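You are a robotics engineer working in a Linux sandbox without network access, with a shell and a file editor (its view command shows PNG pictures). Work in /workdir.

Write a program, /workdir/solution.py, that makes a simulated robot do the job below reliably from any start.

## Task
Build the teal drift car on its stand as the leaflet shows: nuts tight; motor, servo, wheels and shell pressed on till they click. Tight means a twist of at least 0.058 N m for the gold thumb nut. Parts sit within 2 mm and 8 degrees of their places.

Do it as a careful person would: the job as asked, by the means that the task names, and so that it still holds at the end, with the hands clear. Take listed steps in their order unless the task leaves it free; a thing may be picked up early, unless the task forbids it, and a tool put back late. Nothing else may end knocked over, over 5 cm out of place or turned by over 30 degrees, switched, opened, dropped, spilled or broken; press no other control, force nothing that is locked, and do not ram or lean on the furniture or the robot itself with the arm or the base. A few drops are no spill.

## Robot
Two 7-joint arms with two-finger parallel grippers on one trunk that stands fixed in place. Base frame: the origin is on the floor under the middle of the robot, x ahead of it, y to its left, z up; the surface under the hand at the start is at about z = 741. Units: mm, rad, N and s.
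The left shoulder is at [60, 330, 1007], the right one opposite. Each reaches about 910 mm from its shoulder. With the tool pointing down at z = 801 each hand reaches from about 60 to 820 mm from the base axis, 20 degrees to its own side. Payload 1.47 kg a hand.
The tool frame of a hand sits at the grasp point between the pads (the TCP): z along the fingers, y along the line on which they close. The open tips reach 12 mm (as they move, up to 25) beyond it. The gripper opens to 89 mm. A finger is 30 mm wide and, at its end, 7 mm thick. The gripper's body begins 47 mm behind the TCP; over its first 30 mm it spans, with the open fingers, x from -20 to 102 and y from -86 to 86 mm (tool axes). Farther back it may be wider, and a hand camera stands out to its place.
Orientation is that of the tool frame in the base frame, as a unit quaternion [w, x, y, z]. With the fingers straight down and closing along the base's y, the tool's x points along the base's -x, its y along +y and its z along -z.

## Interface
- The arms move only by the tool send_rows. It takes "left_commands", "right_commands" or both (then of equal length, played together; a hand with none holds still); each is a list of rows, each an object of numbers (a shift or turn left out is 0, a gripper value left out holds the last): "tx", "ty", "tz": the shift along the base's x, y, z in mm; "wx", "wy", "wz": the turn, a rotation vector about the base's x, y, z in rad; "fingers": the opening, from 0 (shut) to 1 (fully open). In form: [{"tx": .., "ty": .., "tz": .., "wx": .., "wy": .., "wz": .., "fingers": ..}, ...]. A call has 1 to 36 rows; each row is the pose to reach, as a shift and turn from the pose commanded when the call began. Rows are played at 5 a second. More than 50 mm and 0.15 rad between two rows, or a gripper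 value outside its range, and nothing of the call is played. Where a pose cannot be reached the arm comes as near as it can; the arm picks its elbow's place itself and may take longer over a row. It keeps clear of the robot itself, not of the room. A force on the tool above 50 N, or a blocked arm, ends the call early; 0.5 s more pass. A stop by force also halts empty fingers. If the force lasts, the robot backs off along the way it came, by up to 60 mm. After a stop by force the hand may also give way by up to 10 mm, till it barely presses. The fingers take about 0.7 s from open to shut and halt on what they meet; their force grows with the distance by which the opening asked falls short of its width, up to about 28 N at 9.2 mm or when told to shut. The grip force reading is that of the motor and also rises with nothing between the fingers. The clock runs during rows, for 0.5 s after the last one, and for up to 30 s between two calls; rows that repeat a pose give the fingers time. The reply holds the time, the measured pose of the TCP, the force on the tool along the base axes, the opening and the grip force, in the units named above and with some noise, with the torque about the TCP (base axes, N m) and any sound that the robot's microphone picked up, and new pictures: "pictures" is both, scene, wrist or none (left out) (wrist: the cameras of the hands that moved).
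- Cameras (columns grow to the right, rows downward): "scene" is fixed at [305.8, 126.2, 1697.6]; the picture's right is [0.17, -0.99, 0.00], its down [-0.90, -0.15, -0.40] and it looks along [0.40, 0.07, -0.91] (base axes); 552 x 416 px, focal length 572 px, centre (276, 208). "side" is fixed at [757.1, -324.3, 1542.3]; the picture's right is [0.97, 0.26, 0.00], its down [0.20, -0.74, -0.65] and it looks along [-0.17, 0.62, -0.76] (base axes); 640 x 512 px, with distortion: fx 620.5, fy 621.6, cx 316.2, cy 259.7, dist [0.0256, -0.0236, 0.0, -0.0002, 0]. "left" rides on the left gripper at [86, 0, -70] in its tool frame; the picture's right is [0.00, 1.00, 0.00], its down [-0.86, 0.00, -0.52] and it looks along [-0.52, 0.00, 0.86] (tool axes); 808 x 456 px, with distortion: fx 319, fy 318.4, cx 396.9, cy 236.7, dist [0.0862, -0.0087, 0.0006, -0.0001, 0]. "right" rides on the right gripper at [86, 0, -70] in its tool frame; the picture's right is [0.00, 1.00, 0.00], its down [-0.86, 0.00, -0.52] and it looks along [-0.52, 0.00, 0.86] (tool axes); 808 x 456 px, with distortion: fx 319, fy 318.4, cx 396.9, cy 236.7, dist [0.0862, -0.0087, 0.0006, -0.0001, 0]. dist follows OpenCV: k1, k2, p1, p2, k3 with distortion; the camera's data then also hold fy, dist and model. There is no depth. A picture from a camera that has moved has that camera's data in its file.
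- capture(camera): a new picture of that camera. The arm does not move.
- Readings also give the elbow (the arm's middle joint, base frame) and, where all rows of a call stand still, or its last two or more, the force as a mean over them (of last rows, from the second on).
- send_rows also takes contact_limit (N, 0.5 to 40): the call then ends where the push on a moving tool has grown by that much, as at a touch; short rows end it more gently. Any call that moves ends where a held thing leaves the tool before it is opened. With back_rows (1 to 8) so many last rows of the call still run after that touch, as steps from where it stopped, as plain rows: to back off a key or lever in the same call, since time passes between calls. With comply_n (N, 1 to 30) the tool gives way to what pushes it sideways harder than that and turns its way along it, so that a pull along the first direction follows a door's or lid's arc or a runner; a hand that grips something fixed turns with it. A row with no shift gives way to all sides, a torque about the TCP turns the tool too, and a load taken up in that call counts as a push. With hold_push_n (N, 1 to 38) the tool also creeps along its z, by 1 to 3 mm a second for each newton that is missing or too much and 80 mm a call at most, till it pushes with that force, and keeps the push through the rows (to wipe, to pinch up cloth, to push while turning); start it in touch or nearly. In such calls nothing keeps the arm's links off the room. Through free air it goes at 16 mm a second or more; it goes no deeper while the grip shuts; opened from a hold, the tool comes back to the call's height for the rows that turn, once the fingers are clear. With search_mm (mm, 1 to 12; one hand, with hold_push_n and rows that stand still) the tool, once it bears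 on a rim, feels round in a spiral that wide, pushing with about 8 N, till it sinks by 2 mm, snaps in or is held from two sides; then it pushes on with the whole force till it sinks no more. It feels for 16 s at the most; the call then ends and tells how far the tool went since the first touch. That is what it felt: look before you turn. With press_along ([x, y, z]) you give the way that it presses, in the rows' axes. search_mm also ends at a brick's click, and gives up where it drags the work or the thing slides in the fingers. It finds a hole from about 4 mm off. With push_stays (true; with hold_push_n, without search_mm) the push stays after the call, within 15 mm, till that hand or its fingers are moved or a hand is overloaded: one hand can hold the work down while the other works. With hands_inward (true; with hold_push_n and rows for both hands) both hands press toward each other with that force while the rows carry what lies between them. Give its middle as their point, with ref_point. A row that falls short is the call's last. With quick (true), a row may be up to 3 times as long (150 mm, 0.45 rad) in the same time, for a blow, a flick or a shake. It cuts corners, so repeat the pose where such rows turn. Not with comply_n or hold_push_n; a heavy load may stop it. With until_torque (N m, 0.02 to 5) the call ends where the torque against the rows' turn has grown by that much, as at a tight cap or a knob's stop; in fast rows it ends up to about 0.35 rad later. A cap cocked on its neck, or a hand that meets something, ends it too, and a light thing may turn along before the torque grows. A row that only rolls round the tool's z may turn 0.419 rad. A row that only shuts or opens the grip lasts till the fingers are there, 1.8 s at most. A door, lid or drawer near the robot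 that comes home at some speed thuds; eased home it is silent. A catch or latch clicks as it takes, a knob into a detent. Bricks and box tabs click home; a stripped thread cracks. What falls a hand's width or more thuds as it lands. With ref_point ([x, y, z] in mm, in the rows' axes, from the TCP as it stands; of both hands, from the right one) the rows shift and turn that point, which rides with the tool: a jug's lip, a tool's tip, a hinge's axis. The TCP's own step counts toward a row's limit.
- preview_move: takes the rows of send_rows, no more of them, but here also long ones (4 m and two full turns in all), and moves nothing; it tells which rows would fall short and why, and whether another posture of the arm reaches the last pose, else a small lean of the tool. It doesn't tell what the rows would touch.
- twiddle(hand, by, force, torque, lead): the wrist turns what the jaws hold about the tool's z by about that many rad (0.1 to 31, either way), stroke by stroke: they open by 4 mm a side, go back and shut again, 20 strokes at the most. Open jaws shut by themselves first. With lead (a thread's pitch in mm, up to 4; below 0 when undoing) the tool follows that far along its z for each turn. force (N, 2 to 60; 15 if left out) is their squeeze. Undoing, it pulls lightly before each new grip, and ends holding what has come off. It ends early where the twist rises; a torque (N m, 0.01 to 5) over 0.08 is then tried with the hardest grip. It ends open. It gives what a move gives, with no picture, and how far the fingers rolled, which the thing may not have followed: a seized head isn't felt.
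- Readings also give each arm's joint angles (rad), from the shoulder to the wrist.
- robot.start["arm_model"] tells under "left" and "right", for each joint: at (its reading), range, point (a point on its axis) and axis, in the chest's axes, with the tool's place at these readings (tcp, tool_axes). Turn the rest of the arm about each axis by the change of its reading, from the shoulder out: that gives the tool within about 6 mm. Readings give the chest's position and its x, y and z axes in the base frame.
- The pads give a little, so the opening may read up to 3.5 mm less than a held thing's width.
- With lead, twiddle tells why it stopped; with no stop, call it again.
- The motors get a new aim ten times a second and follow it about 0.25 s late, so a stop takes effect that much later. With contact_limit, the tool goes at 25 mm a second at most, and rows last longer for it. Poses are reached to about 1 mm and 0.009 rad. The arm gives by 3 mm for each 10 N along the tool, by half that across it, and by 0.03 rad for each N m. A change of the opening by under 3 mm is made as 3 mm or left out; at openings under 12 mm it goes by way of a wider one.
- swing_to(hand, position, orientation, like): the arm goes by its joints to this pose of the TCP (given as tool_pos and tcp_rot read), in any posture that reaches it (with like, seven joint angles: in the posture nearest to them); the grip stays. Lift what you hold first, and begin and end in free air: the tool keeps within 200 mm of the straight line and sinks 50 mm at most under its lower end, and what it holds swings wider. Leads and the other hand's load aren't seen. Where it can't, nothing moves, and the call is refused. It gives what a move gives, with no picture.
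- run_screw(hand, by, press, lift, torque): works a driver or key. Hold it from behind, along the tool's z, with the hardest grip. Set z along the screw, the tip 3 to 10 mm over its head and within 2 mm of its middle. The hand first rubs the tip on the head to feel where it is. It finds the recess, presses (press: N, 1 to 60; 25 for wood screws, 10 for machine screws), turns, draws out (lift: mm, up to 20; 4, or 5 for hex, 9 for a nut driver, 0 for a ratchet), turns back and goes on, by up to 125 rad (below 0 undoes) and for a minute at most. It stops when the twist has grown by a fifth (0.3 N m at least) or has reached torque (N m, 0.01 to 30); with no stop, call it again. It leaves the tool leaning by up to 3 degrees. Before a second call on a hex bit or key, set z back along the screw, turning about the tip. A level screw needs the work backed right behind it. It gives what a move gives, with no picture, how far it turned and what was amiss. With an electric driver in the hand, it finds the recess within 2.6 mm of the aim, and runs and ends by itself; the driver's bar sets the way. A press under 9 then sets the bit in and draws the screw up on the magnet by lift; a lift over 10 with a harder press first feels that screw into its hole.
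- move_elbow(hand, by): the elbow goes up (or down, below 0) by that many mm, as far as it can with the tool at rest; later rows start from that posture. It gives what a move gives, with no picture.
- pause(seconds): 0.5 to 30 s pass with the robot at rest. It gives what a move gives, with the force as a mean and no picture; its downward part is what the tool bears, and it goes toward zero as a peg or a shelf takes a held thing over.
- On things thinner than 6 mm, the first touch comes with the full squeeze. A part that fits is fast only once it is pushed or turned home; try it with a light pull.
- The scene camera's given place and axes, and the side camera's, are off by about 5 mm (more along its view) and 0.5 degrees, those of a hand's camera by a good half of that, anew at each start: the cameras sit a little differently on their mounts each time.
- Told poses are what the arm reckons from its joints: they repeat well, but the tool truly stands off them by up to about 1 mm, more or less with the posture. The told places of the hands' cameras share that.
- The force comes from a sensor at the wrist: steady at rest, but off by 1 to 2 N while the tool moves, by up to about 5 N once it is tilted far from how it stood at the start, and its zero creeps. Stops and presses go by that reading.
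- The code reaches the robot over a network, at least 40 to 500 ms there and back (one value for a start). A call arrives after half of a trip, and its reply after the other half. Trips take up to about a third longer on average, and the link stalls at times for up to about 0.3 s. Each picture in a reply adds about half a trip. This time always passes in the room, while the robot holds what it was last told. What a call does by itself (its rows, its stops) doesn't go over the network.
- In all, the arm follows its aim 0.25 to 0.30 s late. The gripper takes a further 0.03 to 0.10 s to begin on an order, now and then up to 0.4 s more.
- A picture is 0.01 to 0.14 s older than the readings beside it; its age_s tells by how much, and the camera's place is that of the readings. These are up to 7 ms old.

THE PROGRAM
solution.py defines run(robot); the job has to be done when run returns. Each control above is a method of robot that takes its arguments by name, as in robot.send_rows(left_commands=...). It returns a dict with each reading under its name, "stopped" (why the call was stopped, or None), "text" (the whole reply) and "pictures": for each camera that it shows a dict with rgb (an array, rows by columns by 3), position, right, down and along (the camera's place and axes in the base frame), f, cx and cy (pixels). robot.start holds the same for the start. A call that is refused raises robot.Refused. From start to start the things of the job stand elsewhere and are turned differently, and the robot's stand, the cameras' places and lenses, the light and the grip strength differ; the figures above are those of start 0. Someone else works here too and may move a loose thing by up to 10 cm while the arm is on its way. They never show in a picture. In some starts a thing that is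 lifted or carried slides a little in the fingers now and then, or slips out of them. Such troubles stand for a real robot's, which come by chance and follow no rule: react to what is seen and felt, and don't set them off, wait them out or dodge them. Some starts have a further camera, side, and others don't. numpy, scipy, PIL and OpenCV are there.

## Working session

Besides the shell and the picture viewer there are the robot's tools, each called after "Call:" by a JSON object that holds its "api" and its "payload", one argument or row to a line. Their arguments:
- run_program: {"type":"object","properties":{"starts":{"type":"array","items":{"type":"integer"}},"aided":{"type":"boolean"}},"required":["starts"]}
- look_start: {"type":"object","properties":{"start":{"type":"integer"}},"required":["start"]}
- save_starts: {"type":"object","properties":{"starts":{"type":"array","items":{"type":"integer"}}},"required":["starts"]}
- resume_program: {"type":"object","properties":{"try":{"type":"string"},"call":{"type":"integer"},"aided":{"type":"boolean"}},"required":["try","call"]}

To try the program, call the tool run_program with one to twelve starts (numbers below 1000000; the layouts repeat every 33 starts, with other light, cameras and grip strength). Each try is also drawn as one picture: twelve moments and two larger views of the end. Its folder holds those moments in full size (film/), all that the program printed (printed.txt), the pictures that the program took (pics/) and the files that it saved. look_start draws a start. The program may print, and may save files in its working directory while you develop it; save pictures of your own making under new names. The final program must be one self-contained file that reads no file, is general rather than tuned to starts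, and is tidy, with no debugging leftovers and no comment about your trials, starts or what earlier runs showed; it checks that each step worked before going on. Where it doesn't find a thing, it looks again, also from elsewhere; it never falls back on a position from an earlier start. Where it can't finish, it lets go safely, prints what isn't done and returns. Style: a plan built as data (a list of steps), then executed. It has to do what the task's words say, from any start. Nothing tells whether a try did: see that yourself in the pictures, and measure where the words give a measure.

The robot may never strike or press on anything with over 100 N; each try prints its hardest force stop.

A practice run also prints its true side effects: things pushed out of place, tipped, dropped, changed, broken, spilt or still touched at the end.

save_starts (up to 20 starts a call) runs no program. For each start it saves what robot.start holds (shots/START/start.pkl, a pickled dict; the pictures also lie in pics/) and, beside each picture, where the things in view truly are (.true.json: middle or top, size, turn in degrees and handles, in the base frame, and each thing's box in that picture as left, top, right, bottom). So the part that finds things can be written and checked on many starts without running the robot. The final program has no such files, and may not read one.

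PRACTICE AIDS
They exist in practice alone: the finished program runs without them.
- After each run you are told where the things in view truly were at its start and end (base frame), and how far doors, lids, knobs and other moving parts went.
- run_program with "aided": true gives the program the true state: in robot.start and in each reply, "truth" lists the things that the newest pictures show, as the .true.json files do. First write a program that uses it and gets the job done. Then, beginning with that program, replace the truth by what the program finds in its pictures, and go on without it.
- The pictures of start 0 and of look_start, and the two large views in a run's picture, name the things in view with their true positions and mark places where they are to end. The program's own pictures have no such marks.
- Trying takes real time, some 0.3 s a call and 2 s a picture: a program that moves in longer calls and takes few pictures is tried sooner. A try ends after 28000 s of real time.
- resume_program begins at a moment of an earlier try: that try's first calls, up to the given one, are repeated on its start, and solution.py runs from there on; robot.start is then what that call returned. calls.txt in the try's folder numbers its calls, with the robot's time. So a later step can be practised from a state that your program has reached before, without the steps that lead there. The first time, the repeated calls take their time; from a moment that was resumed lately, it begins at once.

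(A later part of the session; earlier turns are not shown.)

```bash
cd /workdir && cat src/d_kit.py src/e_arm.py
```

```text
# ---------------------------------------------------------------- the kit

@dataclass
class Grip:
    """Two opposite faces of a part: the axis across them, where they lie on it, points spread over them,
    how far beyond their middle the finger tips may reach, and by how many degrees the pads may lean on them."""
    axis: int
    span: tuple
    face: np.ndarray
    depths: tuple
    leans: tuple

    @property
    def width(self):
        return self.span[1] - self.span[0]

    @property
    def area(self):
        return np.sort(np.ptp(self.face, axis=0))[1:].prod()


def flat_grip(axis, span, first, second, depths=(-1, 0, 1, 2, 3, 4.5, 6, 8), leans=(0,)):
    """Faces that cover these ranges of the two axes after the grip's axis."""
    a, b = np.meshgrid(*(np.linspace(low, high, 17)[1::2] for low, high in (first, second)))
    return Grip(axis, span, np.roll(np.c_[a.ravel(), b.ravel(), np.full(64, np.mean(span))], axis + 1, axis=1),
                depths, leans)


UPRIGHT, OVER = pose(), pose(turn=X * np.pi)
SIDES, ENDS = ([pose(turn=s * axis * np.pi / 2) for s in (1, -1)] for axis in (X, Y))


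@dataclass(eq=False)
class Kind:
    """A kind of part. Its frame has z up as it is to sit; the first grip is the one to fit it with."""
    name: str
    colour: str
    shape: Shape
    spans: list
    grips: list = ()
    spins: int = 1
    rests: tuple = (UPRIGHT,)

    def turns(self):
        """The turns about z that leave the part as it was."""
        return np.array([pose(turn=Z * 2 * np.pi * k / self.spins) for k in range(self.spins)])

    @property
    def middle(self):
        return Z * (self.shape.corners.min(0) + self.shape.corners.max(0)) / 2

    @property
    def size(self):
        return np.ptp(self.shape.corners, axis=0).max()

    @property
    def area(self):
        return np.sort(np.ptp(self.shape.corners, axis=0))[1:].prod()

    def apart(self, first, second):
        """How far two poses of the part differ: at its middle, and in angle."""
        turns = inv(first) @ second @ self.turns()
        cosine = (np.trace(turns[:, :3, :3], axis1=1, axis2=2).max() - 1) / 2 if self.spins < 3 else turns[0, 2, 2]
        return np.linalg.norm(apply(first, self.middle) - apply(second, self.middle)), np.arccos(np.clip(cosine, -1, 1))


def brick(name, colour, half_x, half_y, height, radius, patches=()):
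    xs, ys, zs = both(half_x), both(half_y), (0, height)
    grips = [flat_grip(0, xs, both(half_y - radius / 2), zs), flat_grip(1, ys, zs, both(half_x - radius))]
    return Kind(name, colour, Shape([slab(half_x, half_y, radius, zs, colour)], patches), [(xs, ys, zs)], grips, 2,
                (UPRIGHT, SIDES[0], ENDS[0]))


def arc(start, middle, stop):
    share = np.linspace(-1, 1, 7)[:-1, None]
    start, middle, stop = np.array([start, middle, stop], float)
    return middle + share * (stop - start) / 2 + share ** 2 * ((start + stop) / 2 - middle)


def pane(front, side, rear, nose, tail):
    """A window across the shell, from three points of its right edge and the middles of its other two."""
    front, side, rear, mirror = np.array([front, side, rear, (1, -1, 1)], float)
    outline = [arc(front * mirror, nose, front), arc(front, side, rear), arc(rear, tail, rear * mirror),
               arc(rear * mirror, side * mirror, front * mirror)]
    return Patch(np.vstack(outline), unit(np.cross(rear - front, Y)), 'teal')


def shell_shape():
    def section(x, low, foot, top, high):
        return [(x, -foot, low), (x, foot, low), (x, top, high), (x, -top, high)]

    body = [(-76, 1, 25, 23, 14), (-62, 0, 28, 26, 22), (-31, 0, 29, 28, 27.5), (58, 0, 29, 27, 30), (76, 4, 27, 26, 30)]
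    cabin = [(-30, 27, 27, 26, 27.5), (-2, 27, 28, 20, 40), (35, 27, 28, 20.5, 39.5), (56, 27, 27, 25, 30.4)]
    solids = [Solid(np.array([section(*a), section(*b)], float), 'teal')
              for run in (body, cabin) for a, b in zip(run, run[1:])]
    patches = [pane((-27.7, 26.2, 28.6), (-15, 23, 35), (-2.2, 20.2, 40.8), (-32.4, 0, 30.2), (-3.9, 0, 42.2)),
               pane((35.1, 20.9, 40.3), (45.6, 23.4, 36), (56.1, 25.8, 31.1), (35.9, 0, 41.7), (57.2, 0, 32.7)),
               Patch(slab(5, 27.2, 3.1, [32.5], 'black').ends[0] + 71.2 * X, Z, 'black')]
    return Shape([], [patch.at(pose(-1.2 * Z)) for patch in patches], solids, 1.5)


def chassis_solids():
    solids = [block(both(72.4), both(14.9), (0, FLOOR), 'black')]
    for x, half_x, half_y in ((-32.07, 6, 12), (-5.6, 7.9, 22), (12.9, 8, 13.5), (62.47, 8, 12.5)):
        for s in (-1, 1):
            solids += [block((x + s * half_x, x + s * (half_x + 1.1)), both(half_y + 1.1), (FLOOR, 5.3), 'black'),
                       block((x - half_x, x + half_x), (s * half_y, s * (half_y + 1.1)), (FLOOR, 5.3), 'black')]
    solids += [block(xs, both(8.9), (FLOOR, 14.9), 'azure') for xs in ((-52.05, -38.6), (39.4, 52.4))]
    solids += [rod((x, 0, 0), 2.7, (14.9, 24.6), 'black') for x in POSTS]
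    for x in STUDS:
        solids += [rod((x, 0, 0), 3.27, (FLOOR, SHOULDER), 'azure'), rod((x, 0, 0), 2, (SHOULDER, 22.6), 'metal')]
    for s in (-1, 1):
        solids += [block((-72.4, -61.5), (s * 14.9, s * 16.9), (0, FLOOR), 'black'),
                   block((-17.2, 21.35), (s * 14.9, s * 25), (0, FLOOR), 'black'),
                   block((-21.1, 25.1), (s * 25.5, s * 29), (-4, 3.3), 'metal'),
                   rod((-67.55, s * 10, 0), 1.5, (FLOOR, 12.2), 'metal')]
        for x in AXLES:
            solids += [block((x - 2.3, x + 2.3), (s * 16.2, s * 19), (2.6, 14.8), 'azure'),
                       rod((x, 0, AXLE_Z), 3.8, (s * 19, s * 21.5), 'metal', 1),
                       rod((x, 0, AXLE_Z), 1.35, (s * 21.5, s * 26.8), 'metal', 1)]
    return solids + [rod((53.2, 0, 9.25), 7.1, (-15, -13), 'metal', 1)]


def spans_of(solids):
    return [tuple(zip(solid.ends.min((0, 1)), solid.ends.max((0, 1)))) for solid in solids]


FLOOR, SHOULDER, AXLE_Z = 1.86, 13.57, 9.38
POSTS, STUDS, AXLES = (-46.04, 49.44), (-19.06, 27.42), (-46.03, 44.97)
SPRINGS = [((x - 7, x + 3), both(16), (2, 16)) for x in AXLES]
STAND = [(both(56), both(35), (-55, -49)), (both(25), both(25), (-55, 0))]
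CHASSIS = Kind('chassis', 'black', Shape(chassis_solids(), [], [block(*span, 'metal') for span in STAND], 1.5),
               spans_of(chassis_solids()) + SPRINGS + STAND)

MOTOR = Kind('motor', 'orange',
             Shape([block(both(11.83), both(7.38), (0, 3.84), 'black'), rod((0, 0, 8.83), 7.02, both(11.41), 'orange', 0),
                    rod((0, 0, 8.83), 2.74, (13.94, 16.23), 'gold', 0)]),
             [(both(11.8), both(7.4), (0, 15.9)), ((11.8, 16.2), both(2.8), (6, 11.6))],
             [flat_grip(0, (-11.41, 16.23), both(2.3), (6.5, 11.1)), flat_grip(1, both(7.2), (1, 9.5), both(11))],
             rests=(UPRIGHT, OVER, *SIDES, ENDS[1]))
SERVO = Kind('servo', 'blue',
             Shape([block(both(11.28), both(5.19), (0, 12.47), 'blue'), rod((5.79, 0, 0), 4.38, (12.83, 14.27), 'white')]),
             [(both(11.3), both(5.3), (0, 12.5)), ((1.4, 10.2), both(4.4), (12.5, 14.3))],
             [flat_grip(0, both(11.3), both(5), (0, 12.4)), flat_grip(1, both(5.3), (0, 12.4), both(11))],
             rests=(UPRIGHT, OVER, *SIDES, *ENDS))
CONTROLLER = replace(brick('speed controller', 'green', 12.9, 7.06, 10.85, 0.9),
                     shape=Shape([slab(12.9, 7.06, 0.9, (0, 8.86), 'green')], [],
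                                 [block((x - 0.6, x + 0.6), both(6.8), (8.86, 10.85), 'green')
                                  for x in np.linspace(-11.2, 11.2, 9)]))
BATTERY = brick('battery', 'yellow', 21.35, 7.2, 10.3, 1.3)
BUMPER = brick('bumper', 'pink', 20.95, 4.96, 9.76, 3.4, [disc((x, 0, 9.77), 1.89, Z, 'pink') for x in both(10)])
DECK = Kind('top deck', 'red',
            Shape([slab(28.08, 8.02, 4, (0, 1.6), 'red')], [disc((x, 0, 1.61), 2.2, Z, 'red') for x in both(23.15)]),
            [(both(28), both(8), (0, 1.6))],
            [flat_grip(0, both(28.08), both(4), (0, 1.6), (3.5, 4.5, 6)), flat_grip(1, both(8), (0, 1.6), both(12), (3, 3.7, 4.5))], 2,
            (UPRIGHT, pose(11.05 * Z)))
NUT = Kind('nut', 'gold', Shape([rod((0, 0, 0), 6.42, (2, 11.77), 'gold')], [disc((0, 0, 11.78), 1.93, Z, 'black')],
                                [rod((0, 0, 0), 4, (0, 2), 'gold')]),
           [(both(6.4), both(4.5), (0, 11.8)), (both(4.5), both(6.4), (0, 11.8))],
           [flat_grip(0, both(6.4), both(2), (2, 11.8))], 24, (UPRIGHT, OVER, SIDES[0]))
WHEEL = Kind('wheel', 'black', Shape([rod((0, 0, 0), 12.25, both(4.25), 'black')]),
             [(both(12.5), both(6), both(4.5)), (both(6), both(12.5), both(4.5)), (both(10), both(10), both(4.5))],
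             [flat_grip(0, both(12.5), both(2.5), both(4))], 24, (UPRIGHT, OVER, SIDES[0]))
SHELL = Kind('shell', 'teal', shell_shape(), [(both(78), both(30), (0, 32)), ((-25, 55), both(25), (32, 43))],
             [flat_grip(1, both(29.5), (8, 26), both(16), (4, 7, 10, 13), (0, -4, 4, -8, 8, -12, 12))], rests=(UPRIGHT, OVER, *SIDES))
RACK = Kind('rack', 'tan',
            Shape([slab(43.85, 14.9, 3, (0, 3.6), 'tan')]
                  + [block(x + np.array(xs), ys, (3.6, 8.6), 'tan') for x in both(22.1) for s in (-1, 1)
                     for xs, ys in ((both(11.4), (s * 5, s * 7.9)), ((s * 8.8, s * 11.4), both(5)))], spacing=1.5),
            [(both(44), both(15), (0, 4)), (both(33.5), both(8), (4, 9))], spins=2)
REST = Kind('rest', 'tan',
            Shape([slab(21.4, 14.9, 2, (0, 3.3), 'tan')]
                  + [block((s * 15, s * 18.6), both(12.9), (3.3, 11.05), 'tan') for s in (-1, 1)]),
            [(both(21.4), both(14.9), (0, 3.3))] + [((s * 15, s * 18.6), both(12.9), (3.3, 11.05)) for s in (-1, 1)],
            spins=2)


# ---------------------------------------------------------------- boxes and the robot's own shape

class Boxes:
    """Oriented boxes, made from (x, y, z) ranges in a frame."""

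    def __init__(self, spans=(), frame=np.eye(4)):
        spans = np.array(spans, float).reshape(-1, 3, 2)
        self.centres, self.halves = apply(frame, spans.mean(2)), np.ptp(spans, axis=2) / 2
        self.axes = np.broadcast_to(frame[:3, :3], (len(spans), 3, 3))

    def __add__(self, other):
        total = Boxes()
        for name in ('centres', 'halves', 'axes'):
            setattr(total, name, np.concatenate([getattr(self, name), getattr(other, name)]))
        return total

    def distance(self, points):
        """From each point to each box."""
        beyond = abs(np.einsum('...mc,mck->...mk', points[..., None, :] - self.centres, self.axes)) - self.halves
        return np.linalg.norm(np.maximum(beyond, 0), axis=-1) + np.minimum(beyond.max(-1), 0)

    def clearance(self, spans, frames, most=20):
        """The least gap to boxes with these ranges in each of the frames, by separating axes."""
        own = Boxes(spans)
        centres = np.einsum('nck,hk->nhc', frames[:, :3, :3], own.centres) + frames[:, None, :3, 3]
        close = self.distance(centres) - np.linalg.norm(own.halves, axis=1)[:, None] < most
        frame, mine, other = np.nonzero(close)
        turn = frames[frame, :3, :3].transpose(0, 2, 1)
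        theirs = (turn @ self.axes[other]).transpose(0, 2, 1)
        offset = turn @ (self.centres[other] - centres[frame, mine])[..., None]
        crossed = np.cross(np.eye(3)[:, None], theirs[:, None]).reshape(-1, 9, 3)
        crossed = np.where(abs(crossed).max(2, keepdims=True) > 1e-3, unit(crossed), X)
        ways = np.concatenate([np.broadcast_to(np.eye(3), theirs.shape), theirs, crossed], 1)
        gaps = (abs(ways @ offset) - abs(ways) @ own.halves[mine, :, None]
                - abs(ways @ theirs.transpose(0, 2, 1)) @ self.halves[other, :, None])
        least = np.full(len(frames), float(most))
        np.minimum.at(least, frame, gaps.max((1, 2), initial=-np.inf))
        return least


WIDEST = 88.8
STRAIGHT = 0.62
CAMERA = pose((86.3, 0, -69.7), orthonormal(np.array([Y, (-0.856, 0, -0.517), (-0.517, 0, 0.856)]).T))
LINKS = [(1, (0, 0, 0), (0, 75, 0), 55), (1, (0, 80, 20), (0, 80, 110), 50), (1, (0, 80, 110), (0, 0, 190), 50),
         (2, (0, 0, 190), (52, 0, 293), 52), (3, (52, 0, 293), (52, 75, 293), 50), (3, (52, 75, 293), (0, 75, 370), 48),
         (3, (0, 75, 370), (-25, 0, 400), 48), (4, (-25, 0, 400), (-25, 0, 480), 45),
         (4, (-25, 0, 480), (-25, 68, 570), 32), (4, (-25, 62, 570), (-25, 62, 645), 36),
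         (5, (-25, 0, 635), (-101, 0, 635), 50), (6, (-101, 0, 610), (-101, 0, 730), 42)]


def tip_depth(width):
    """How far the finger tips reach beyond the TCP at that opening."""
    return np.sqrt(55 ** 2 - (width / 2 - 8.93) ** 2) - 29.74


def pad_spans(narrow, wide):
    """The room that the pads take as they move between two openings, in the tool's frame."""
    depths = tip_depth(np.linspace(narrow, wide, 5))
    tip, root, inner, outer = depths.max(), depths.min() - 39, narrow / 2, wide / 2
    layers = [(15, outer + 6.5, tip - 2.5), (12.5, outer + 6.5, tip), (8.5, outer + 11.5, tip - 7.5)]
    return [(both(x), (s * inner, s * y), (root, z)) for x, y, z in layers for s in (-1, 1)]


def hand_spans(narrow, wide):
    """The same for the whole hand; all but the pads are given some mm to spare."""
    tip = tip_depth(np.linspace(narrow, wide, 5)).max()
    levers = [(both(x), (s * (narrow / 2 - 1), s * (wide / 2 + y)), (-90, tip - z))
              for x, y, z in ((16, 21, 39), (16, 34, 47), (10, 52, 57)) for s in (-1, 1)]
    return pad_spans(narrow, wide) + levers + [
        (both(26), both(53), (-80, -44)), (both(36), both(53), (-160, -80)), ((-59, 0), both(20), (-125, -75)),
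        ((0, 80), both(10), (-130, -82)), ((64, 107), both(19), (-102, -59))]


class Kinematics:
    """An arm's joints as screws, taken back to the posture in which all of them read zero."""

    def __init__(self, model, chest):
        self.limits = np.array(model['range'], float)
        self.set_screws(unit(np.array(model['axis'], float)), np.array(model['point'], float) + chest)
        back = self.links(-np.array([model['at']], float))[0]
        self.tool = back[6] @ pose(np.array(model['tcp']) + chest, orthonormal(np.array(model['tool_axes']).T))
        self.set_screws((back[:, :3, :3] @ self.axes[..., None])[..., 0],
                        np.array([apply(frame, point) for frame, point in zip(back, self.points)]))
        self.shoulder = self.points[1]
        mirror = np.array([1, np.sign(self.shoulder[1]), 1])
        balls = [(link - 1, *(self.shoulder + mirror * point), 1, radius)
                 for link, start, stop, radius in LINKS for point in np.linspace(start, stop, 4)]
        self.balls = np.array(balls)

    def set_screws(self, axes, points):
        self.axes, self.points, self.screws = axes, points, np.zeros((7, 4, 4))
        self.screws[:, :3, :3] = np.cross(np.eye(3), axes[:, None])
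        self.screws[:, :3, 3] = np.cross(points, axes)

    def links(self, joints):
        """How each link has moved from the zero posture, for each row of joint angles."""
        angles = joints[..., None, None]
        moves = np.eye(4) + np.sin(angles) * self.screws + (1 - np.cos(angles)) * (self.screws @ self.screws)
        for k in range(1, 7):
            moves[:, k] = moves[:, k - 1] @ moves[:, k]
        return moves

    def forward(self, joints):
        """The tool's poses and Jacobians."""
        links = self.links(joints)
        tools = links[:, 6] @ self.tool
        axes = (links[..., :3, :3] @ self.axes[..., None])[..., 0]
        points = (links[..., :3, :3] @ self.points[..., None])[..., 0] + links[..., :3, 3]
        return tools, np.concatenate([np.cross(axes, tools[:, None, :3, 3] - points), axes], 2).transpose(0, 2, 1)

    def seeds(self, goals, swivel):
        """Postures to start the search from: elbow up, the tool down and turned like the goal."""
        side, away = self.axes[0, 2], goals[:, :3, 3] - self.shoulder
        joints = np.tile([0, 0.5, swivel, 1.5, 0, 1.1, 0], (len(goals), 1))
        joints[:, 0] = np.sign(side) * heading(away.T) - 0.7 * swivel
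        relative = self.forward(joints)[0][:, :3, :3].transpose(0, 2, 1) @ goals[:, :3, :3]
        roll = np.arctan2(relative[:, 1, 0] - relative[:, 0, 1], relative[:, 0, 0] + relative[:, 1, 1])
        joints[:, 6] = roll * np.sign(self.axes[6] @ self.tool[:3, 2])
        return joints

    def solve(self, goals, joints, rounds=12):
        """Postures for the goals that keep the third joint of the given ones, and which of them get there."""
        joints, free = np.array(joints, float), [0, 1, 3, 4, 5, 6]
        for _ in range(rounds):
            tools, slopes = self.forward(joints)
            slopes = slopes[:, :, free] / np.repeat([300, 1], 3)[:, None]
            errors = np.c_[(goals[:, :3, 3] - tools[:, :3, 3]) / 300,
                           Rotation.from_matrix(goals[:, :3, :3] @ tools[:, :3, :3].transpose(0, 2, 1)).as_rotvec()]
            across, size = slopes.transpose(0, 2, 1), (errors ** 2).sum(1)
            step = np.linalg.solve(across @ slopes + (1e-4 + 0.1 * size[:, None, None]) * np.eye(6),
                                   across @ errors[..., None])[..., 0]
            joints[:, free] += step / np.maximum(1, abs(step).max(1, keepdims=True) / 0.5)
            joints = np.clip(joints, self.limits[:, 0] + 0.1, self.limits[:, 1] - 0.1)
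            joints[:, 3] = np.maximum(joints[:, 3], STRAIGHT)
        return joints, size < 1e-6

    def gaps(self, joints, boxes):
        """The gap to the boxes all along the arm's links, for each posture."""
        centres = self.links(joints)[:, self.balls[:, 0].astype(int), :3] @ self.balls[:, 1:5, None]
        return boxes.distance(centres[..., 0]).min(2) - self.balls[:, 5]


# ---------------------------------------------------------------- moving an arm

class Arm:
    """One arm: where it was sent (`aim`), where it is (`tool`), what it holds (`load`), feels and hears.

    The told place of its camera is truer than that of its tool; `bias` carries the one over to the other.
    """

    def __init__(self, robot, hand):
        self.robot, self.hand = robot, hand
        self.model = Kinematics(robot.start['arm_model'][hand], np.round(robot.start['chest position']))
        self.mount, self.calibrated = np.eye(4), False
        self.zero, self.bias, self.load, self.sounds = np.zeros(3), np.zeros(3), None, []
        self.note(robot.start)
        self.aim, self.opening = self.tool, WIDEST

    def note(self, reply):
        def read(name):
            return np.array(reply[f'{self.hand}_{name}'], float)

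        self.tool = pose(read('tool_pos') + self.bias, Rotation.from_quat(np.roll(read('tcp_rot'), -1)).as_matrix())
        self.joints, self.width = read('joint angles'), float(read('gripper_width'))
        self.raw_force, self.torque, self.stopped = read('wrist_force'), read('ft_torque'), reply.get('stopped')
        self.sounds += re.findall('[a-z]+', str(reply.get('heard') or ''))

    def call(self, control, may_stop=False, **arguments):
        try:
            self.note(getattr(self.robot, control)(**arguments))
        except self.robot.Refused as refusal:
            raise Trouble(f'a move was refused ({refusal})') from None
        if self.load and ('left the tool' in (self.stopped or '') or self.width < self.load.grip.width - 7):
            self.aim, self.load.held, self.load = self.tool, None, None
            raise Mishap('the part slipped out of the fingers')
        if self.stopped and not may_stop:
            self.aim = self.tool
            raise Trouble(self.stopped.split(';')[0])

    @property
    def force(self):
        return self.raw_force - self.zero

    @property
    def clicked(self):
        return bool({'snap', 'click'} & set(self.sounds))

    def tare(self):
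        self.zero = self.raw_force

    def follow(self, path, openings=(), **limits):
        """Sends the tool through these poses, one a row. Returns whether it got to the end within the limits."""
        rows = [dict(zip(('tx', 'ty', 'tz', 'wx', 'wy', 'wz'), np.r_[
            target[:3, 3] - self.aim[:3, 3], rotvec(target[:3, :3] @ self.aim[:3, :3].T)].tolist())) for target in path]
        for row, opening in zip(rows, openings):
            self.opening = float(np.clip(opening, 0, WIDEST))
            row['fingers'] = self.opening / WIDEST
        self.call('send_rows', bool(limits), **{f'{self.hand}_commands': rows}, **limits)
        if self.stopped:
            passed = [at for ends in zip([self.aim] + path, path) for at in [ends[0]] + self.line(*ends, 1, 0.01)]
            path = [min(passed, key=lambda at: np.linalg.norm(step_between(at, self.tool)))]
        self.aim = path[-1]
        return not self.stopped

    @staticmethod
    def line(start, stop, speed, turn_step=0.12):
        """The poses of a straight move at that many mm a second."""
        shift, turn = stop[:3, 3] - start[:3, 3], rotvec(stop[:3, :3] @ start[:3, :3].T)
        count = int(np.ceil(max(np.linalg.norm(shift) * 5 / speed, np.linalg.norm(turn) / turn_step, 1)))
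        return [pose(start[:3, 3] + shift * k / count, rot(turn * k / count) @ start[:3, :3])
                for k in range(1, count + 1)]

    def move(self, *goals, speed=100, **limits):
        path = [self.aim]
        for goal in goals:
            path += self.line(path[-1], goal, speed)
        path = path[1:] + path[-1:]
        return all(self.follow(path[k:k + 36], **limits) for k in range(0, len(path), 36))

    def grip(self, opening):
        self.follow([self.aim] * 2, [opening] * 2)

    def swing(self, goal, joints):
        quaternion = np.roll(Rotation.from_matrix(goal[:3, :3]).as_quat(), 1)
        self.call('swing_to', hand=self.hand, position=(goal[:3, 3] - self.bias).tolist(),
                  orientation=quaternion.tolist(), like=joints.tolist())
        self.aim = goal

    def twiddle(self, by, torque, lead):
        """Turns what is between the fingers, and lets go. Returns whether the twist rose to that torque."""
        self.call('twiddle', True, hand=self.hand, by=float(by), torque=torque, lead=lead)
        self.aim, self.opening = self.tool, self.width
        return 'rose to the torque' in (self.stopped or '')

    def lean(self, push, square):
        """Changes the aim so that the tool pushes with that force, and keeps it turned like `square`."""
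        change, along = push + self.force, self.tool[:3, 2]
        slopes = self.model.forward(self.joints[None])[1][0]
        give = slopes @ slopes[:3].T @ change / 1e6
        shift = give[:3] + 0.15 * change + 0.1 * along * (along @ change)
        turn = rot(give[3:] + 0.7 * rotvec(square[:3, :3] @ self.tool[:3, :3].T))
        self.move(pose(self.aim[:3, 3] + shift, turn @ self.aim[:3, :3]), speed=15)

    def look(self):
        """A picture from the hand's camera, with the fingers as screens."""
        view = View(self.robot.capture(camera=self.hand)['pictures'][self.hand], self.mount)
        view.tool = view.told @ inv(CAMERA)
        change = view.tool[:3, 3] - self.tool[:3, 3]
        self.tool, self.aim, self.bias = view.tool, shifted(self.aim, change), self.bias + change
        fingers = [block(*span, 'black') for span in hand_spans(self.width, self.width)[:10]]
        view.screens = [(Shape(fingers, spacing=50), view.tool)]
        return view
```

```bash
cd /workdir && cat src/f_plan.py
```

```text
# ---------------------------------------------------------------- the workplace

FINGERS_DOWN = np.diag([1.0, -1, -1])
TABLE_LEVEL = 742
HOVER = 45
PAD_SETBACK = 1.2


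@dataclass(eq=False)
class Thing:
    """Something that was seen, and what it rests in. While a hand has it by a grip, `held` is its pose in the
    tool's frame; once it is on the car, `seat` tells where."""
    kind: Kind
    frame: np.ndarray
    views: list = field(default_factory=list)
    support: 'Thing' = None
    grip: Grip = None
    held: np.ndarray = None
    seat: 'Seat' = None

    @property
    def middle(self):
        return apply(self.frame, self.kind.middle)

    def boxes(self):
        return Boxes(self.kind.spans, self.frame)


class Room:
    """The stand with what is round it, and the things on the table."""
    MAT = ((-165, 185), both(340))
    STAND_HEIGHT = 55

    def __init__(self, car):
        self.car, self.level, self.things = car, car[2, 3] - self.STAND_HEIGHT, []

    def furniture(self):
        """The table, the wall, the leaflets that lean back behind the mat, and the next workplace."""
        corner = pose((*self.car[:2, 3], self.level))
        flat = [(both(900), both(1500), (-100, 0)), (both(900), (355, 500), (0, 1200)),
                ((-180, 205), (-1500, -412), (0, 50)), ((85, 160), (-480, -412), (0, 175))]
        leaning = [((0, 150), span, (0, 350)) for span in (both(190), (-900, -470))]
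        return Boxes(flat, corner) + Boxes(leaning, corner @ pose((205, 0, -2), Y * 38 * DEG))

    def obstacles(self, without=None):
        others = [thing.boxes() for thing in self.things if thing is not without and thing.held is None]
        return sum(others, self.furniture() + Boxes(CHASSIS.spans, self.car))

    def screens(self, *without):
        """What may stand between a camera and the thing looked at."""
        return [(CHASSIS.shape, self.car)] + [(thing.kind.shape, thing.frame) for thing in self.things
                                              if thing not in without and thing.held is None]

    def count(self, kind):
        return sum(thing.kind is kind for thing in self.things)

    def holds(self, place):
        """Whether a place is on this workplace's part of the table."""
        x, y = (place - self.car[:3, 3])[:2]
        return -395 < y < 355 and -400 < x < (215 if abs(y) < 180 else 330)

    def ways_out(self, thing):
        """How a thing may swerve as it is lifted: not at all, or away from the car where it lies close to that."""
        x, y, _ = thing.middle - self.car[:3, 3]
        away = np.array([x - np.clip(x, -55, 55), y, 0])
        return [0 * away] + [1.5 * unit(away)] * bool(np.linalg.norm(away) < 60)

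    def mat_margin(self, place):
        """How far inside the mat's edge a place is."""
        return min(min(at - low, high - at) for at, (low, high) in zip(place - self.car[:3, 3], self.MAT))

    def surface(self, place):
        return self.level - 2 * (self.mat_margin(place) < 0)


# ---------------------------------------------------------------- grasps and ways

@dataclass
class Stance:
    """An arm at a thing: the thing's pose, the tool's pose in the thing's frame, the tool's path from there
    to where it hovers, and the posture at that hover."""
    arm: Arm
    frame: np.ndarray
    grasp: np.ndarray
    path: np.ndarray
    joints: np.ndarray
    cost: float
    thing: Thing = None
    grip: Grip = None
    opening: float = WIDEST


def grasps(kind, grip, pitches, offsets, slides=(0,)):
    """Tool poses on a grip, in the part's frame, and what each costs for the part of the faces that it misses.

    The tool is pitched about the grip's axis and offset along its own x, at places slid along the faces' length.
    """
    across, length = np.eye(3)[grip.axis], np.ptp(grip.face, axis=0)
    offset, depth = (np.ravel(values) for values in np.meshgrid(offsets, grip.depths))
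    poses, costs = [], []
    for side, pitch, slide in itertools.product((1, -1) if kind.spins == 1 else (1,), pitches, slides):
        along = rot(across * pitch * DEG) @ -Z
        axes = np.array([np.cross(side * across, along), side * across, along]).T
        middle = grip.face.mean(0) + slide * np.eye(3)[length.argmax()]
        face = (grip.face - middle) @ axes
        sideways, deep = 15 - abs(face[:, 0] - offset[:, None]), depth[:, None] - PAD_SETBACK - face[:, 2]
        share = np.mean(np.clip(np.minimum(sideways, deep) + 0.5, 0, 1) * np.clip((sideways + deep - 1) / 2, 0, 1), 1)
        for k in np.flatnonzero(((share > 0.3) | (share * grip.area > 45)) & (abs(slide) < length.max() / 2)):
            poses.append(pose(middle + axes @ [offset[k], 0, depth[k] - tip_depth(grip.width)], axes))
            costs.append(3 * (1 - share[k]) + 0.05 * (abs(offset[k]) + abs(slide)))
    return np.array(poses), np.array(costs)


def hand_costs(obstacles, spans, passed, least):
    """What it costs to bring the hand through each row of poses: infinite where it has less room than `least`."""
    gaps = np.full(len(passed), 4.0)
    for k in range(passed.shape[1]):
        index = np.flatnonzero(gaps > least)
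        gaps[index] = np.minimum(gaps[index], obstacles.clearance(spans, passed[index, k], 4))
    return np.where(gaps > least, 1.6 * (1 - (gaps - least) / (4 - least)) ** 3, np.inf)


def sight_costs(obstacles, tools, targets):
    """What it costs that something stands between the hand's camera and what it is to look at."""
    eyes = (tools @ CAMERA)[:, :3, 3]
    points = targets[:, None] + np.linspace(0.2, 0.8, 9)[:, None] * (eyes - targets)[:, None]
    return 1.5 * np.clip(1 - obstacles.distance(points).min((1, 2)) / 12, 0, 1)


def arm_costs(arm, room, tools, hovers):
    """What it costs the arm to be at each tool pose and its hover, and its posture at the hover."""
    costs, postures, furniture = np.full(len(tools), np.inf), np.zeros((len(tools), 7)), room.furniture()
    in_reach = np.ones(len(tools), bool)
    for swivel in (0, -0.4, 0.4, -0.8, 0.8, -1.2):
        index = np.flatnonzero(in_reach & (costs > abs(swivel) + 0.2))
        if not len(index):
            break
        down, there = arm.model.solve(tools[index], arm.model.seeds(tools[index], swivel))
        up, above = arm.model.solve(hovers[index], down, 6)
        gap = np.minimum(arm.model.gaps(down, furniture), arm.model.gaps(up, furniture)).min(1)
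        bend = np.minimum(down[:, 3], up[:, 3])
        cost = (abs(swivel) + np.clip(1 - (gap - 14) / 10, 0, 1) + 4 * np.maximum(abs(down[:, 6]) - 2.7, 0)
                + 3 * np.maximum(0.85 - bend, 0))
        better = there & above & (gap > 14) & (cost < costs[index])
        costs[index[better]], postures[index[better]], in_reach[index] = cost[better], up[better], bend > STRAIGHT
    return costs, postures


def stances(arm, room, thing, frames, grasp_poses, costs, spans, way=None, aside=(0, 0, 0), window=0.5, least=0.3):
    """The stances for a thing at one of these poses and in one of these grasps, down to `window` behind the best.

    `way` holds the shifts by which the thing leaves a seat. Without it the thing is on the table, and leaves
    upward, then back along the tool and `aside`.
    """
    if not len(grasp_poses):
        return []
    tools = (frames[None] @ grasp_poses[:, None]).reshape(-1, 4, 4)
    tilt = np.arccos(np.clip(-tools[:, 2, 2], -1, 1))
    totals = np.broadcast_to(costs.reshape(len(grasp_poses), -1), (len(grasp_poses), len(frames))).ravel()
    totals = totals + np.where(tilt < 95 * DEG, 1.2 * tilt + 1.5 * tilt ** 2, np.inf)
    order, obstacles, found = np.argsort(totals)[:np.isfinite(totals).sum()], room.obstacles(thing), []
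    for index in np.split(order, range(300, len(order), 300)):
        if not len(index) or totals[index[0]] > min([stance.cost for stance in found], default=np.inf) + window:
            break
        passed, carried = (np.repeat(at[:, None], 4 if way is None else len(way) + 1, 1)
                           for at in (tools[index], frames[index % len(frames)]))
        back = unit(Z * 0.3 + aside - tools[index, None, :3, 2])
        for poses in (passed, carried):
            poses[:, 1:, :3, 3] += Z * 12 + back * [[0], [16], [HOVER - 12]] if way is None else way
        totals[index] += hand_costs(obstacles, spans, passed, least + 0.5 * (way is None))
        if way is None:
            totals[index] += hand_costs(obstacles, thing.kind.spans, carried[:, 2:], 0.5)
        index, passed = index[np.isfinite(totals[index])], passed[np.isfinite(totals[index])]
        extra, postures = arm_costs(arm, room, passed[:, 0], passed[:, -1])
        if way is None:
            extra += sight_costs(obstacles, passed[:, 1], frames[index % len(frames), :3] @ [*thing.kind.middle, 1])
        found += [Stance(arm, frames[k % len(frames)], grasp_poses[k // len(frames)], path, joints, totals[k] + more)
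                  for k, path, joints, more in zip(index, passed, postures, extra) if np.isfinite(more)]
    return sorted(found, key=lambda stance: stance.cost)


def cheapest_grasps(found):
    """The different grasps among these stances, each with its least cost."""
    best = {}
    for stance in found:
        best.setdefault(stance.grasp.tobytes(), stance)
    return np.array([s.grasp for s in best.values()]).reshape(-1, 4, 4), np.array([s.cost for s in best.values()])


def route(arm, room, goal, joints):
    """Poses and postures to swing through so that the arm, the hand and its load keep clear."""
    obstacles, furniture = room.obstacles(), room.furniture()
    spans = hand_spans(min(arm.width, arm.opening), max(arm.width, arm.opening))

    def gaps(tools):
        gap = obstacles.clearance(spans, tools)
        return np.minimum(gap, obstacles.clearance(arm.load.kind.spans, tools @ arm.load.held)) if arm.load else gap

    def raised(frame, posture):
        inward = unit((arm.model.shoulder - frame[:3, 3]) * [1, 1, 0])
        frames = [shifted(frame, up * Z + back * inward) for up, back in ((25, 0), (55, 0), (40, 15), (120, 30))]
        high = pose((480, 0.55 * arm.model.shoulder[1], room.level + 250), frame[:3, :3])
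        frames = np.array(frames + [high, pose(high[:3, 3], FINGERS_DOWN)])
        postures, there = arm.model.solve(frames, np.vstack([[posture] * 5, arm.model.seeds(frames[5:], 0)]), 25)
        return list(zip(frames[there], postures[there]))

    def risk(start, stop):
        """Zero where the swing has all the room wanted, which is less near the two ends of the way."""
        postures = np.linspace(start, stop, 30)
        tools = arm.model.forward(postures)[0]
        if not (arm.model.gaps(postures, furniture) > link_gaps).all():
            return np.inf
        wanted = (end_gaps - 2 + 0.3 * np.linalg.norm(tools[:, None, :3, 3] - ends[:, :3, 3], axis=2)).min(1)
        room_left = gaps(tools)
        if (room_left < np.minimum(end_gaps.min() - 2, 4)).any():
            return np.inf
        return max((np.minimum(wanted, 16) - room_left).max(), 0)

    nodes = [(arm.tool, arm.joints), (goal, joints)]
    ends, end_postures = (np.array(column) for column in zip(*nodes))
    end_gaps, link_gaps = gaps(ends), np.minimum(arm.model.gaps(end_postures, furniture).min(0) - 4, 10)
    nodes += raised(*nodes[0]) + raised(*nodes[1])
    queue, done = [(0, [0], True)], set()
    while queue:
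        length, path, checked = heapq.heappop(queue)
        here = path[-1]
        if here in done or np.isinf(length):
            continue
        if not checked:
            heapq.heappush(queue, (length + risk(nodes[path[-2]][1], nodes[here][1]), path, True))
            continue
        if here == 1:
            return [nodes[k] for k in path[1:]]
        done.add(here)
        for k in set(range(len(nodes))) - done:
            rise = abs(nodes[k][0][2, 3] - nodes[here][0][2, 3])
            cost = 0.4 + abs(nodes[k][1] - nodes[here][1]).max() + rise / 100
            heapq.heappush(queue, (length + cost, path + [k], False))
    raise Trouble('no clear way for the arm')


@dataclass(eq=False)
class Seat:
    """Where a part goes, in the car's frame. The part first meets it `entry` mm out, and has found its way in
    once it is less than `caught` mm out; the fingers bring it to `short` mm out. Then the grasps to consider,
    and the force to feel the way in with."""
    kind: Kind
    frame: np.ndarray
    entry: float
    caught: float
    short: float = 0
    out: np.ndarray = field(default_factory=lambda: Z)
    grips: int = 1
    pitches: tuple = tuple(range(-50, 51, 10))
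    offsets: tuple = (0, -3, 3, -6, 6, -9, 9)
    push: float = 5

    def way(self, car):
        """The shifts by which the part comes off, the last one to where it hovers."""
        clear = self.out * (self.entry + 2.5)
        lift = Z * (22 if self.out[2] else 34)
        return np.array([clear / 2, clear, clear + lift / 2, clear + lift]) @ car[:3, :3].T


def seat_stances(arm, room, thing, seat, grasp_poses, costs, width, window=0.5, least=0.3):
    frames = room.car @ shifted(seat.frame, seat.out * seat.short) @ thing.kind.turns()
    return stances(arm, room, thing, frames, grasp_poses, costs, hand_spans(width, width + 5), seat.way(room.car),
                   window=window, least=least)


def take_stances(arm, room, thing, grip, grasp_poses, costs, window=0.5):
    """The ways to take a thing where it lies by one of these grasps, best first."""
    leans = np.array(grip.leans) * DEG
    pivot = pose(Z * (tip_depth(grip.width) - np.mean(grip.depths)))
    rolls = np.array([pivot @ pose(turn=X * lean) @ inv(pivot) for lean in leans])
    grasp_poses, costs = (grasp_poses[:, None] @ rolls).reshape(-1, 4, 4), (costs[:, None] + 8 * abs(leans)).ravel()
    found = []
    for (spare, penalty), aside in itertools.product(((12, 0), (6, 0.7)), room.ways_out(thing)):
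        opening = min(grip.width + spare, WIDEST)
        options = stances(arm, room, thing, thing.frame @ thing.kind.turns(), grasp_poses,
                          costs + penalty + 0.3 * aside.any(), hand_spans(grip.width, opening), aside=aside, window=window)
        found += [replace(stance, thing=thing, grip=grip, opening=opening) for stance in options]
    return sorted(found, key=lambda stance: stance.cost)


def direct_takes(arm, room, things, seat):
    """The ways to take one of these things so that it can go straight on the seat, best first."""
    found = []
    for grip in seat.kind.grips[:seat.grips]:
        options = seat_stances(arm, room, things[0], seat, *grasps(seat.kind, grip, seat.pitches, seat.offsets),
                               grip.width, 2.5)
        for thing in things if options else ():
            found += take_stances(arm, room, thing, grip, *cheapest_grasps(options))
    return sorted(found, key=lambda stance: stance.cost)


def free_spots(room, thing, shoulder):
    """Places in front of the stand with much room round them and within easy reach of that shoulder, best first."""
    spots = np.array([(x, y, 0) for x in range(430, 700, 15) for y in range(-260, 190, 15)], float)
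    spots += [0, room.car[1, 3], room.level + 25]
    size = np.linalg.norm(np.ptp(thing.kind.shape.corners, axis=0)[:2]) / 2
    others = sum([other.boxes() for other in room.things if other is not thing], Boxes(CHASSIS.spans, room.car))
    gaps = others.distance(spots).min(1) - size
    margins = np.array([room.mat_margin(spot) for spot in spots])
    costs = (np.maximum(70 - gaps, 0) / 15 + 0.7 * (margins < 0) + 3 * (abs(margins) < 0.6 * size + 6)
             + np.linalg.norm((spots - thing.middle)[:, :2], axis=1) / 400
             + np.maximum(np.linalg.norm((spots - shoulder)[:, :2], axis=1) - 660, 0) / 10)
    chosen = []
    for k in np.argsort(costs):
        if gaps[k] > 10 and all(np.linalg.norm(spots[k] - spot) > 60 for spot, _ in chosen):
            chosen.append((spots[k], costs[k]))
    return [(np.array([*spot[:2], room.surface(spot)]), cost) for spot, cost in chosen[:6]]


def laid(kind, rest, place, yaw):
    """The pose of a thing that lies in that way with its middle over the place."""
    turn = rot(Z * yaw) @ rest[:3, :3]
    return pose(place - (turn @ kind.middle) * [1, 1, 0] + Z * (rest[2, 3] - (kind.shape.corners @ turn[2]).min()), turn)


def lay_stances(arm, room, thing, rest, grip, grasp_poses, costs, shoulder):
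    """The best ways to lay a thing down in that way, with room round it and handy for that shoulder."""
    spots = free_spots(room, thing, shoulder)
    frames = np.array([laid(thing.kind, rest, place, yaw * DEG) for place, _ in spots for yaw in range(0, 360, 30)])
    if not len(frames):
        return []
    extra = np.repeat([cost for _, cost in spots], 12) + [0.25 * thing.kind.apart(thing.frame, at)[1] for at in frames]
    return stances(arm, room, thing, frames, grasp_poses, costs[:, None] + extra,
                   hand_spans(grip.width, grip.width + 8), window=0)


def relocation(arms, room, thing, rest):
    """The best stances to take a thing where it lies and to lay it in that way where the first arm has it handy."""
    least, best = np.inf, None
    for arm, grip in itertools.product(arms, thing.kind.grips):
        penalty = 1.5 * (arm is not arms[0])
        if penalty + 1.5 < least:
            poses, costs = grasps(thing.kind, grip, range(-180, 180, 10), range(-10, 11, 5), (0, -15, 15))
            upward = abs(poses[:, :3, 2] @ rest[2, :3] + 1) < 0.5
            takes = take_stances(arm, room, thing, grip, poses[upward], costs[upward] + penalty, 0.8)
            lays = lay_stances(arm, room, thing, rest, grip, *cheapest_grasps(takes), arms[0].model.shoulder)
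            if lays and lays[0].cost < least:
                least, best = lays[0].cost, (next(t for t in takes if np.allclose(t.grasp, lays[0].grasp)), lays[0])
    return best
```

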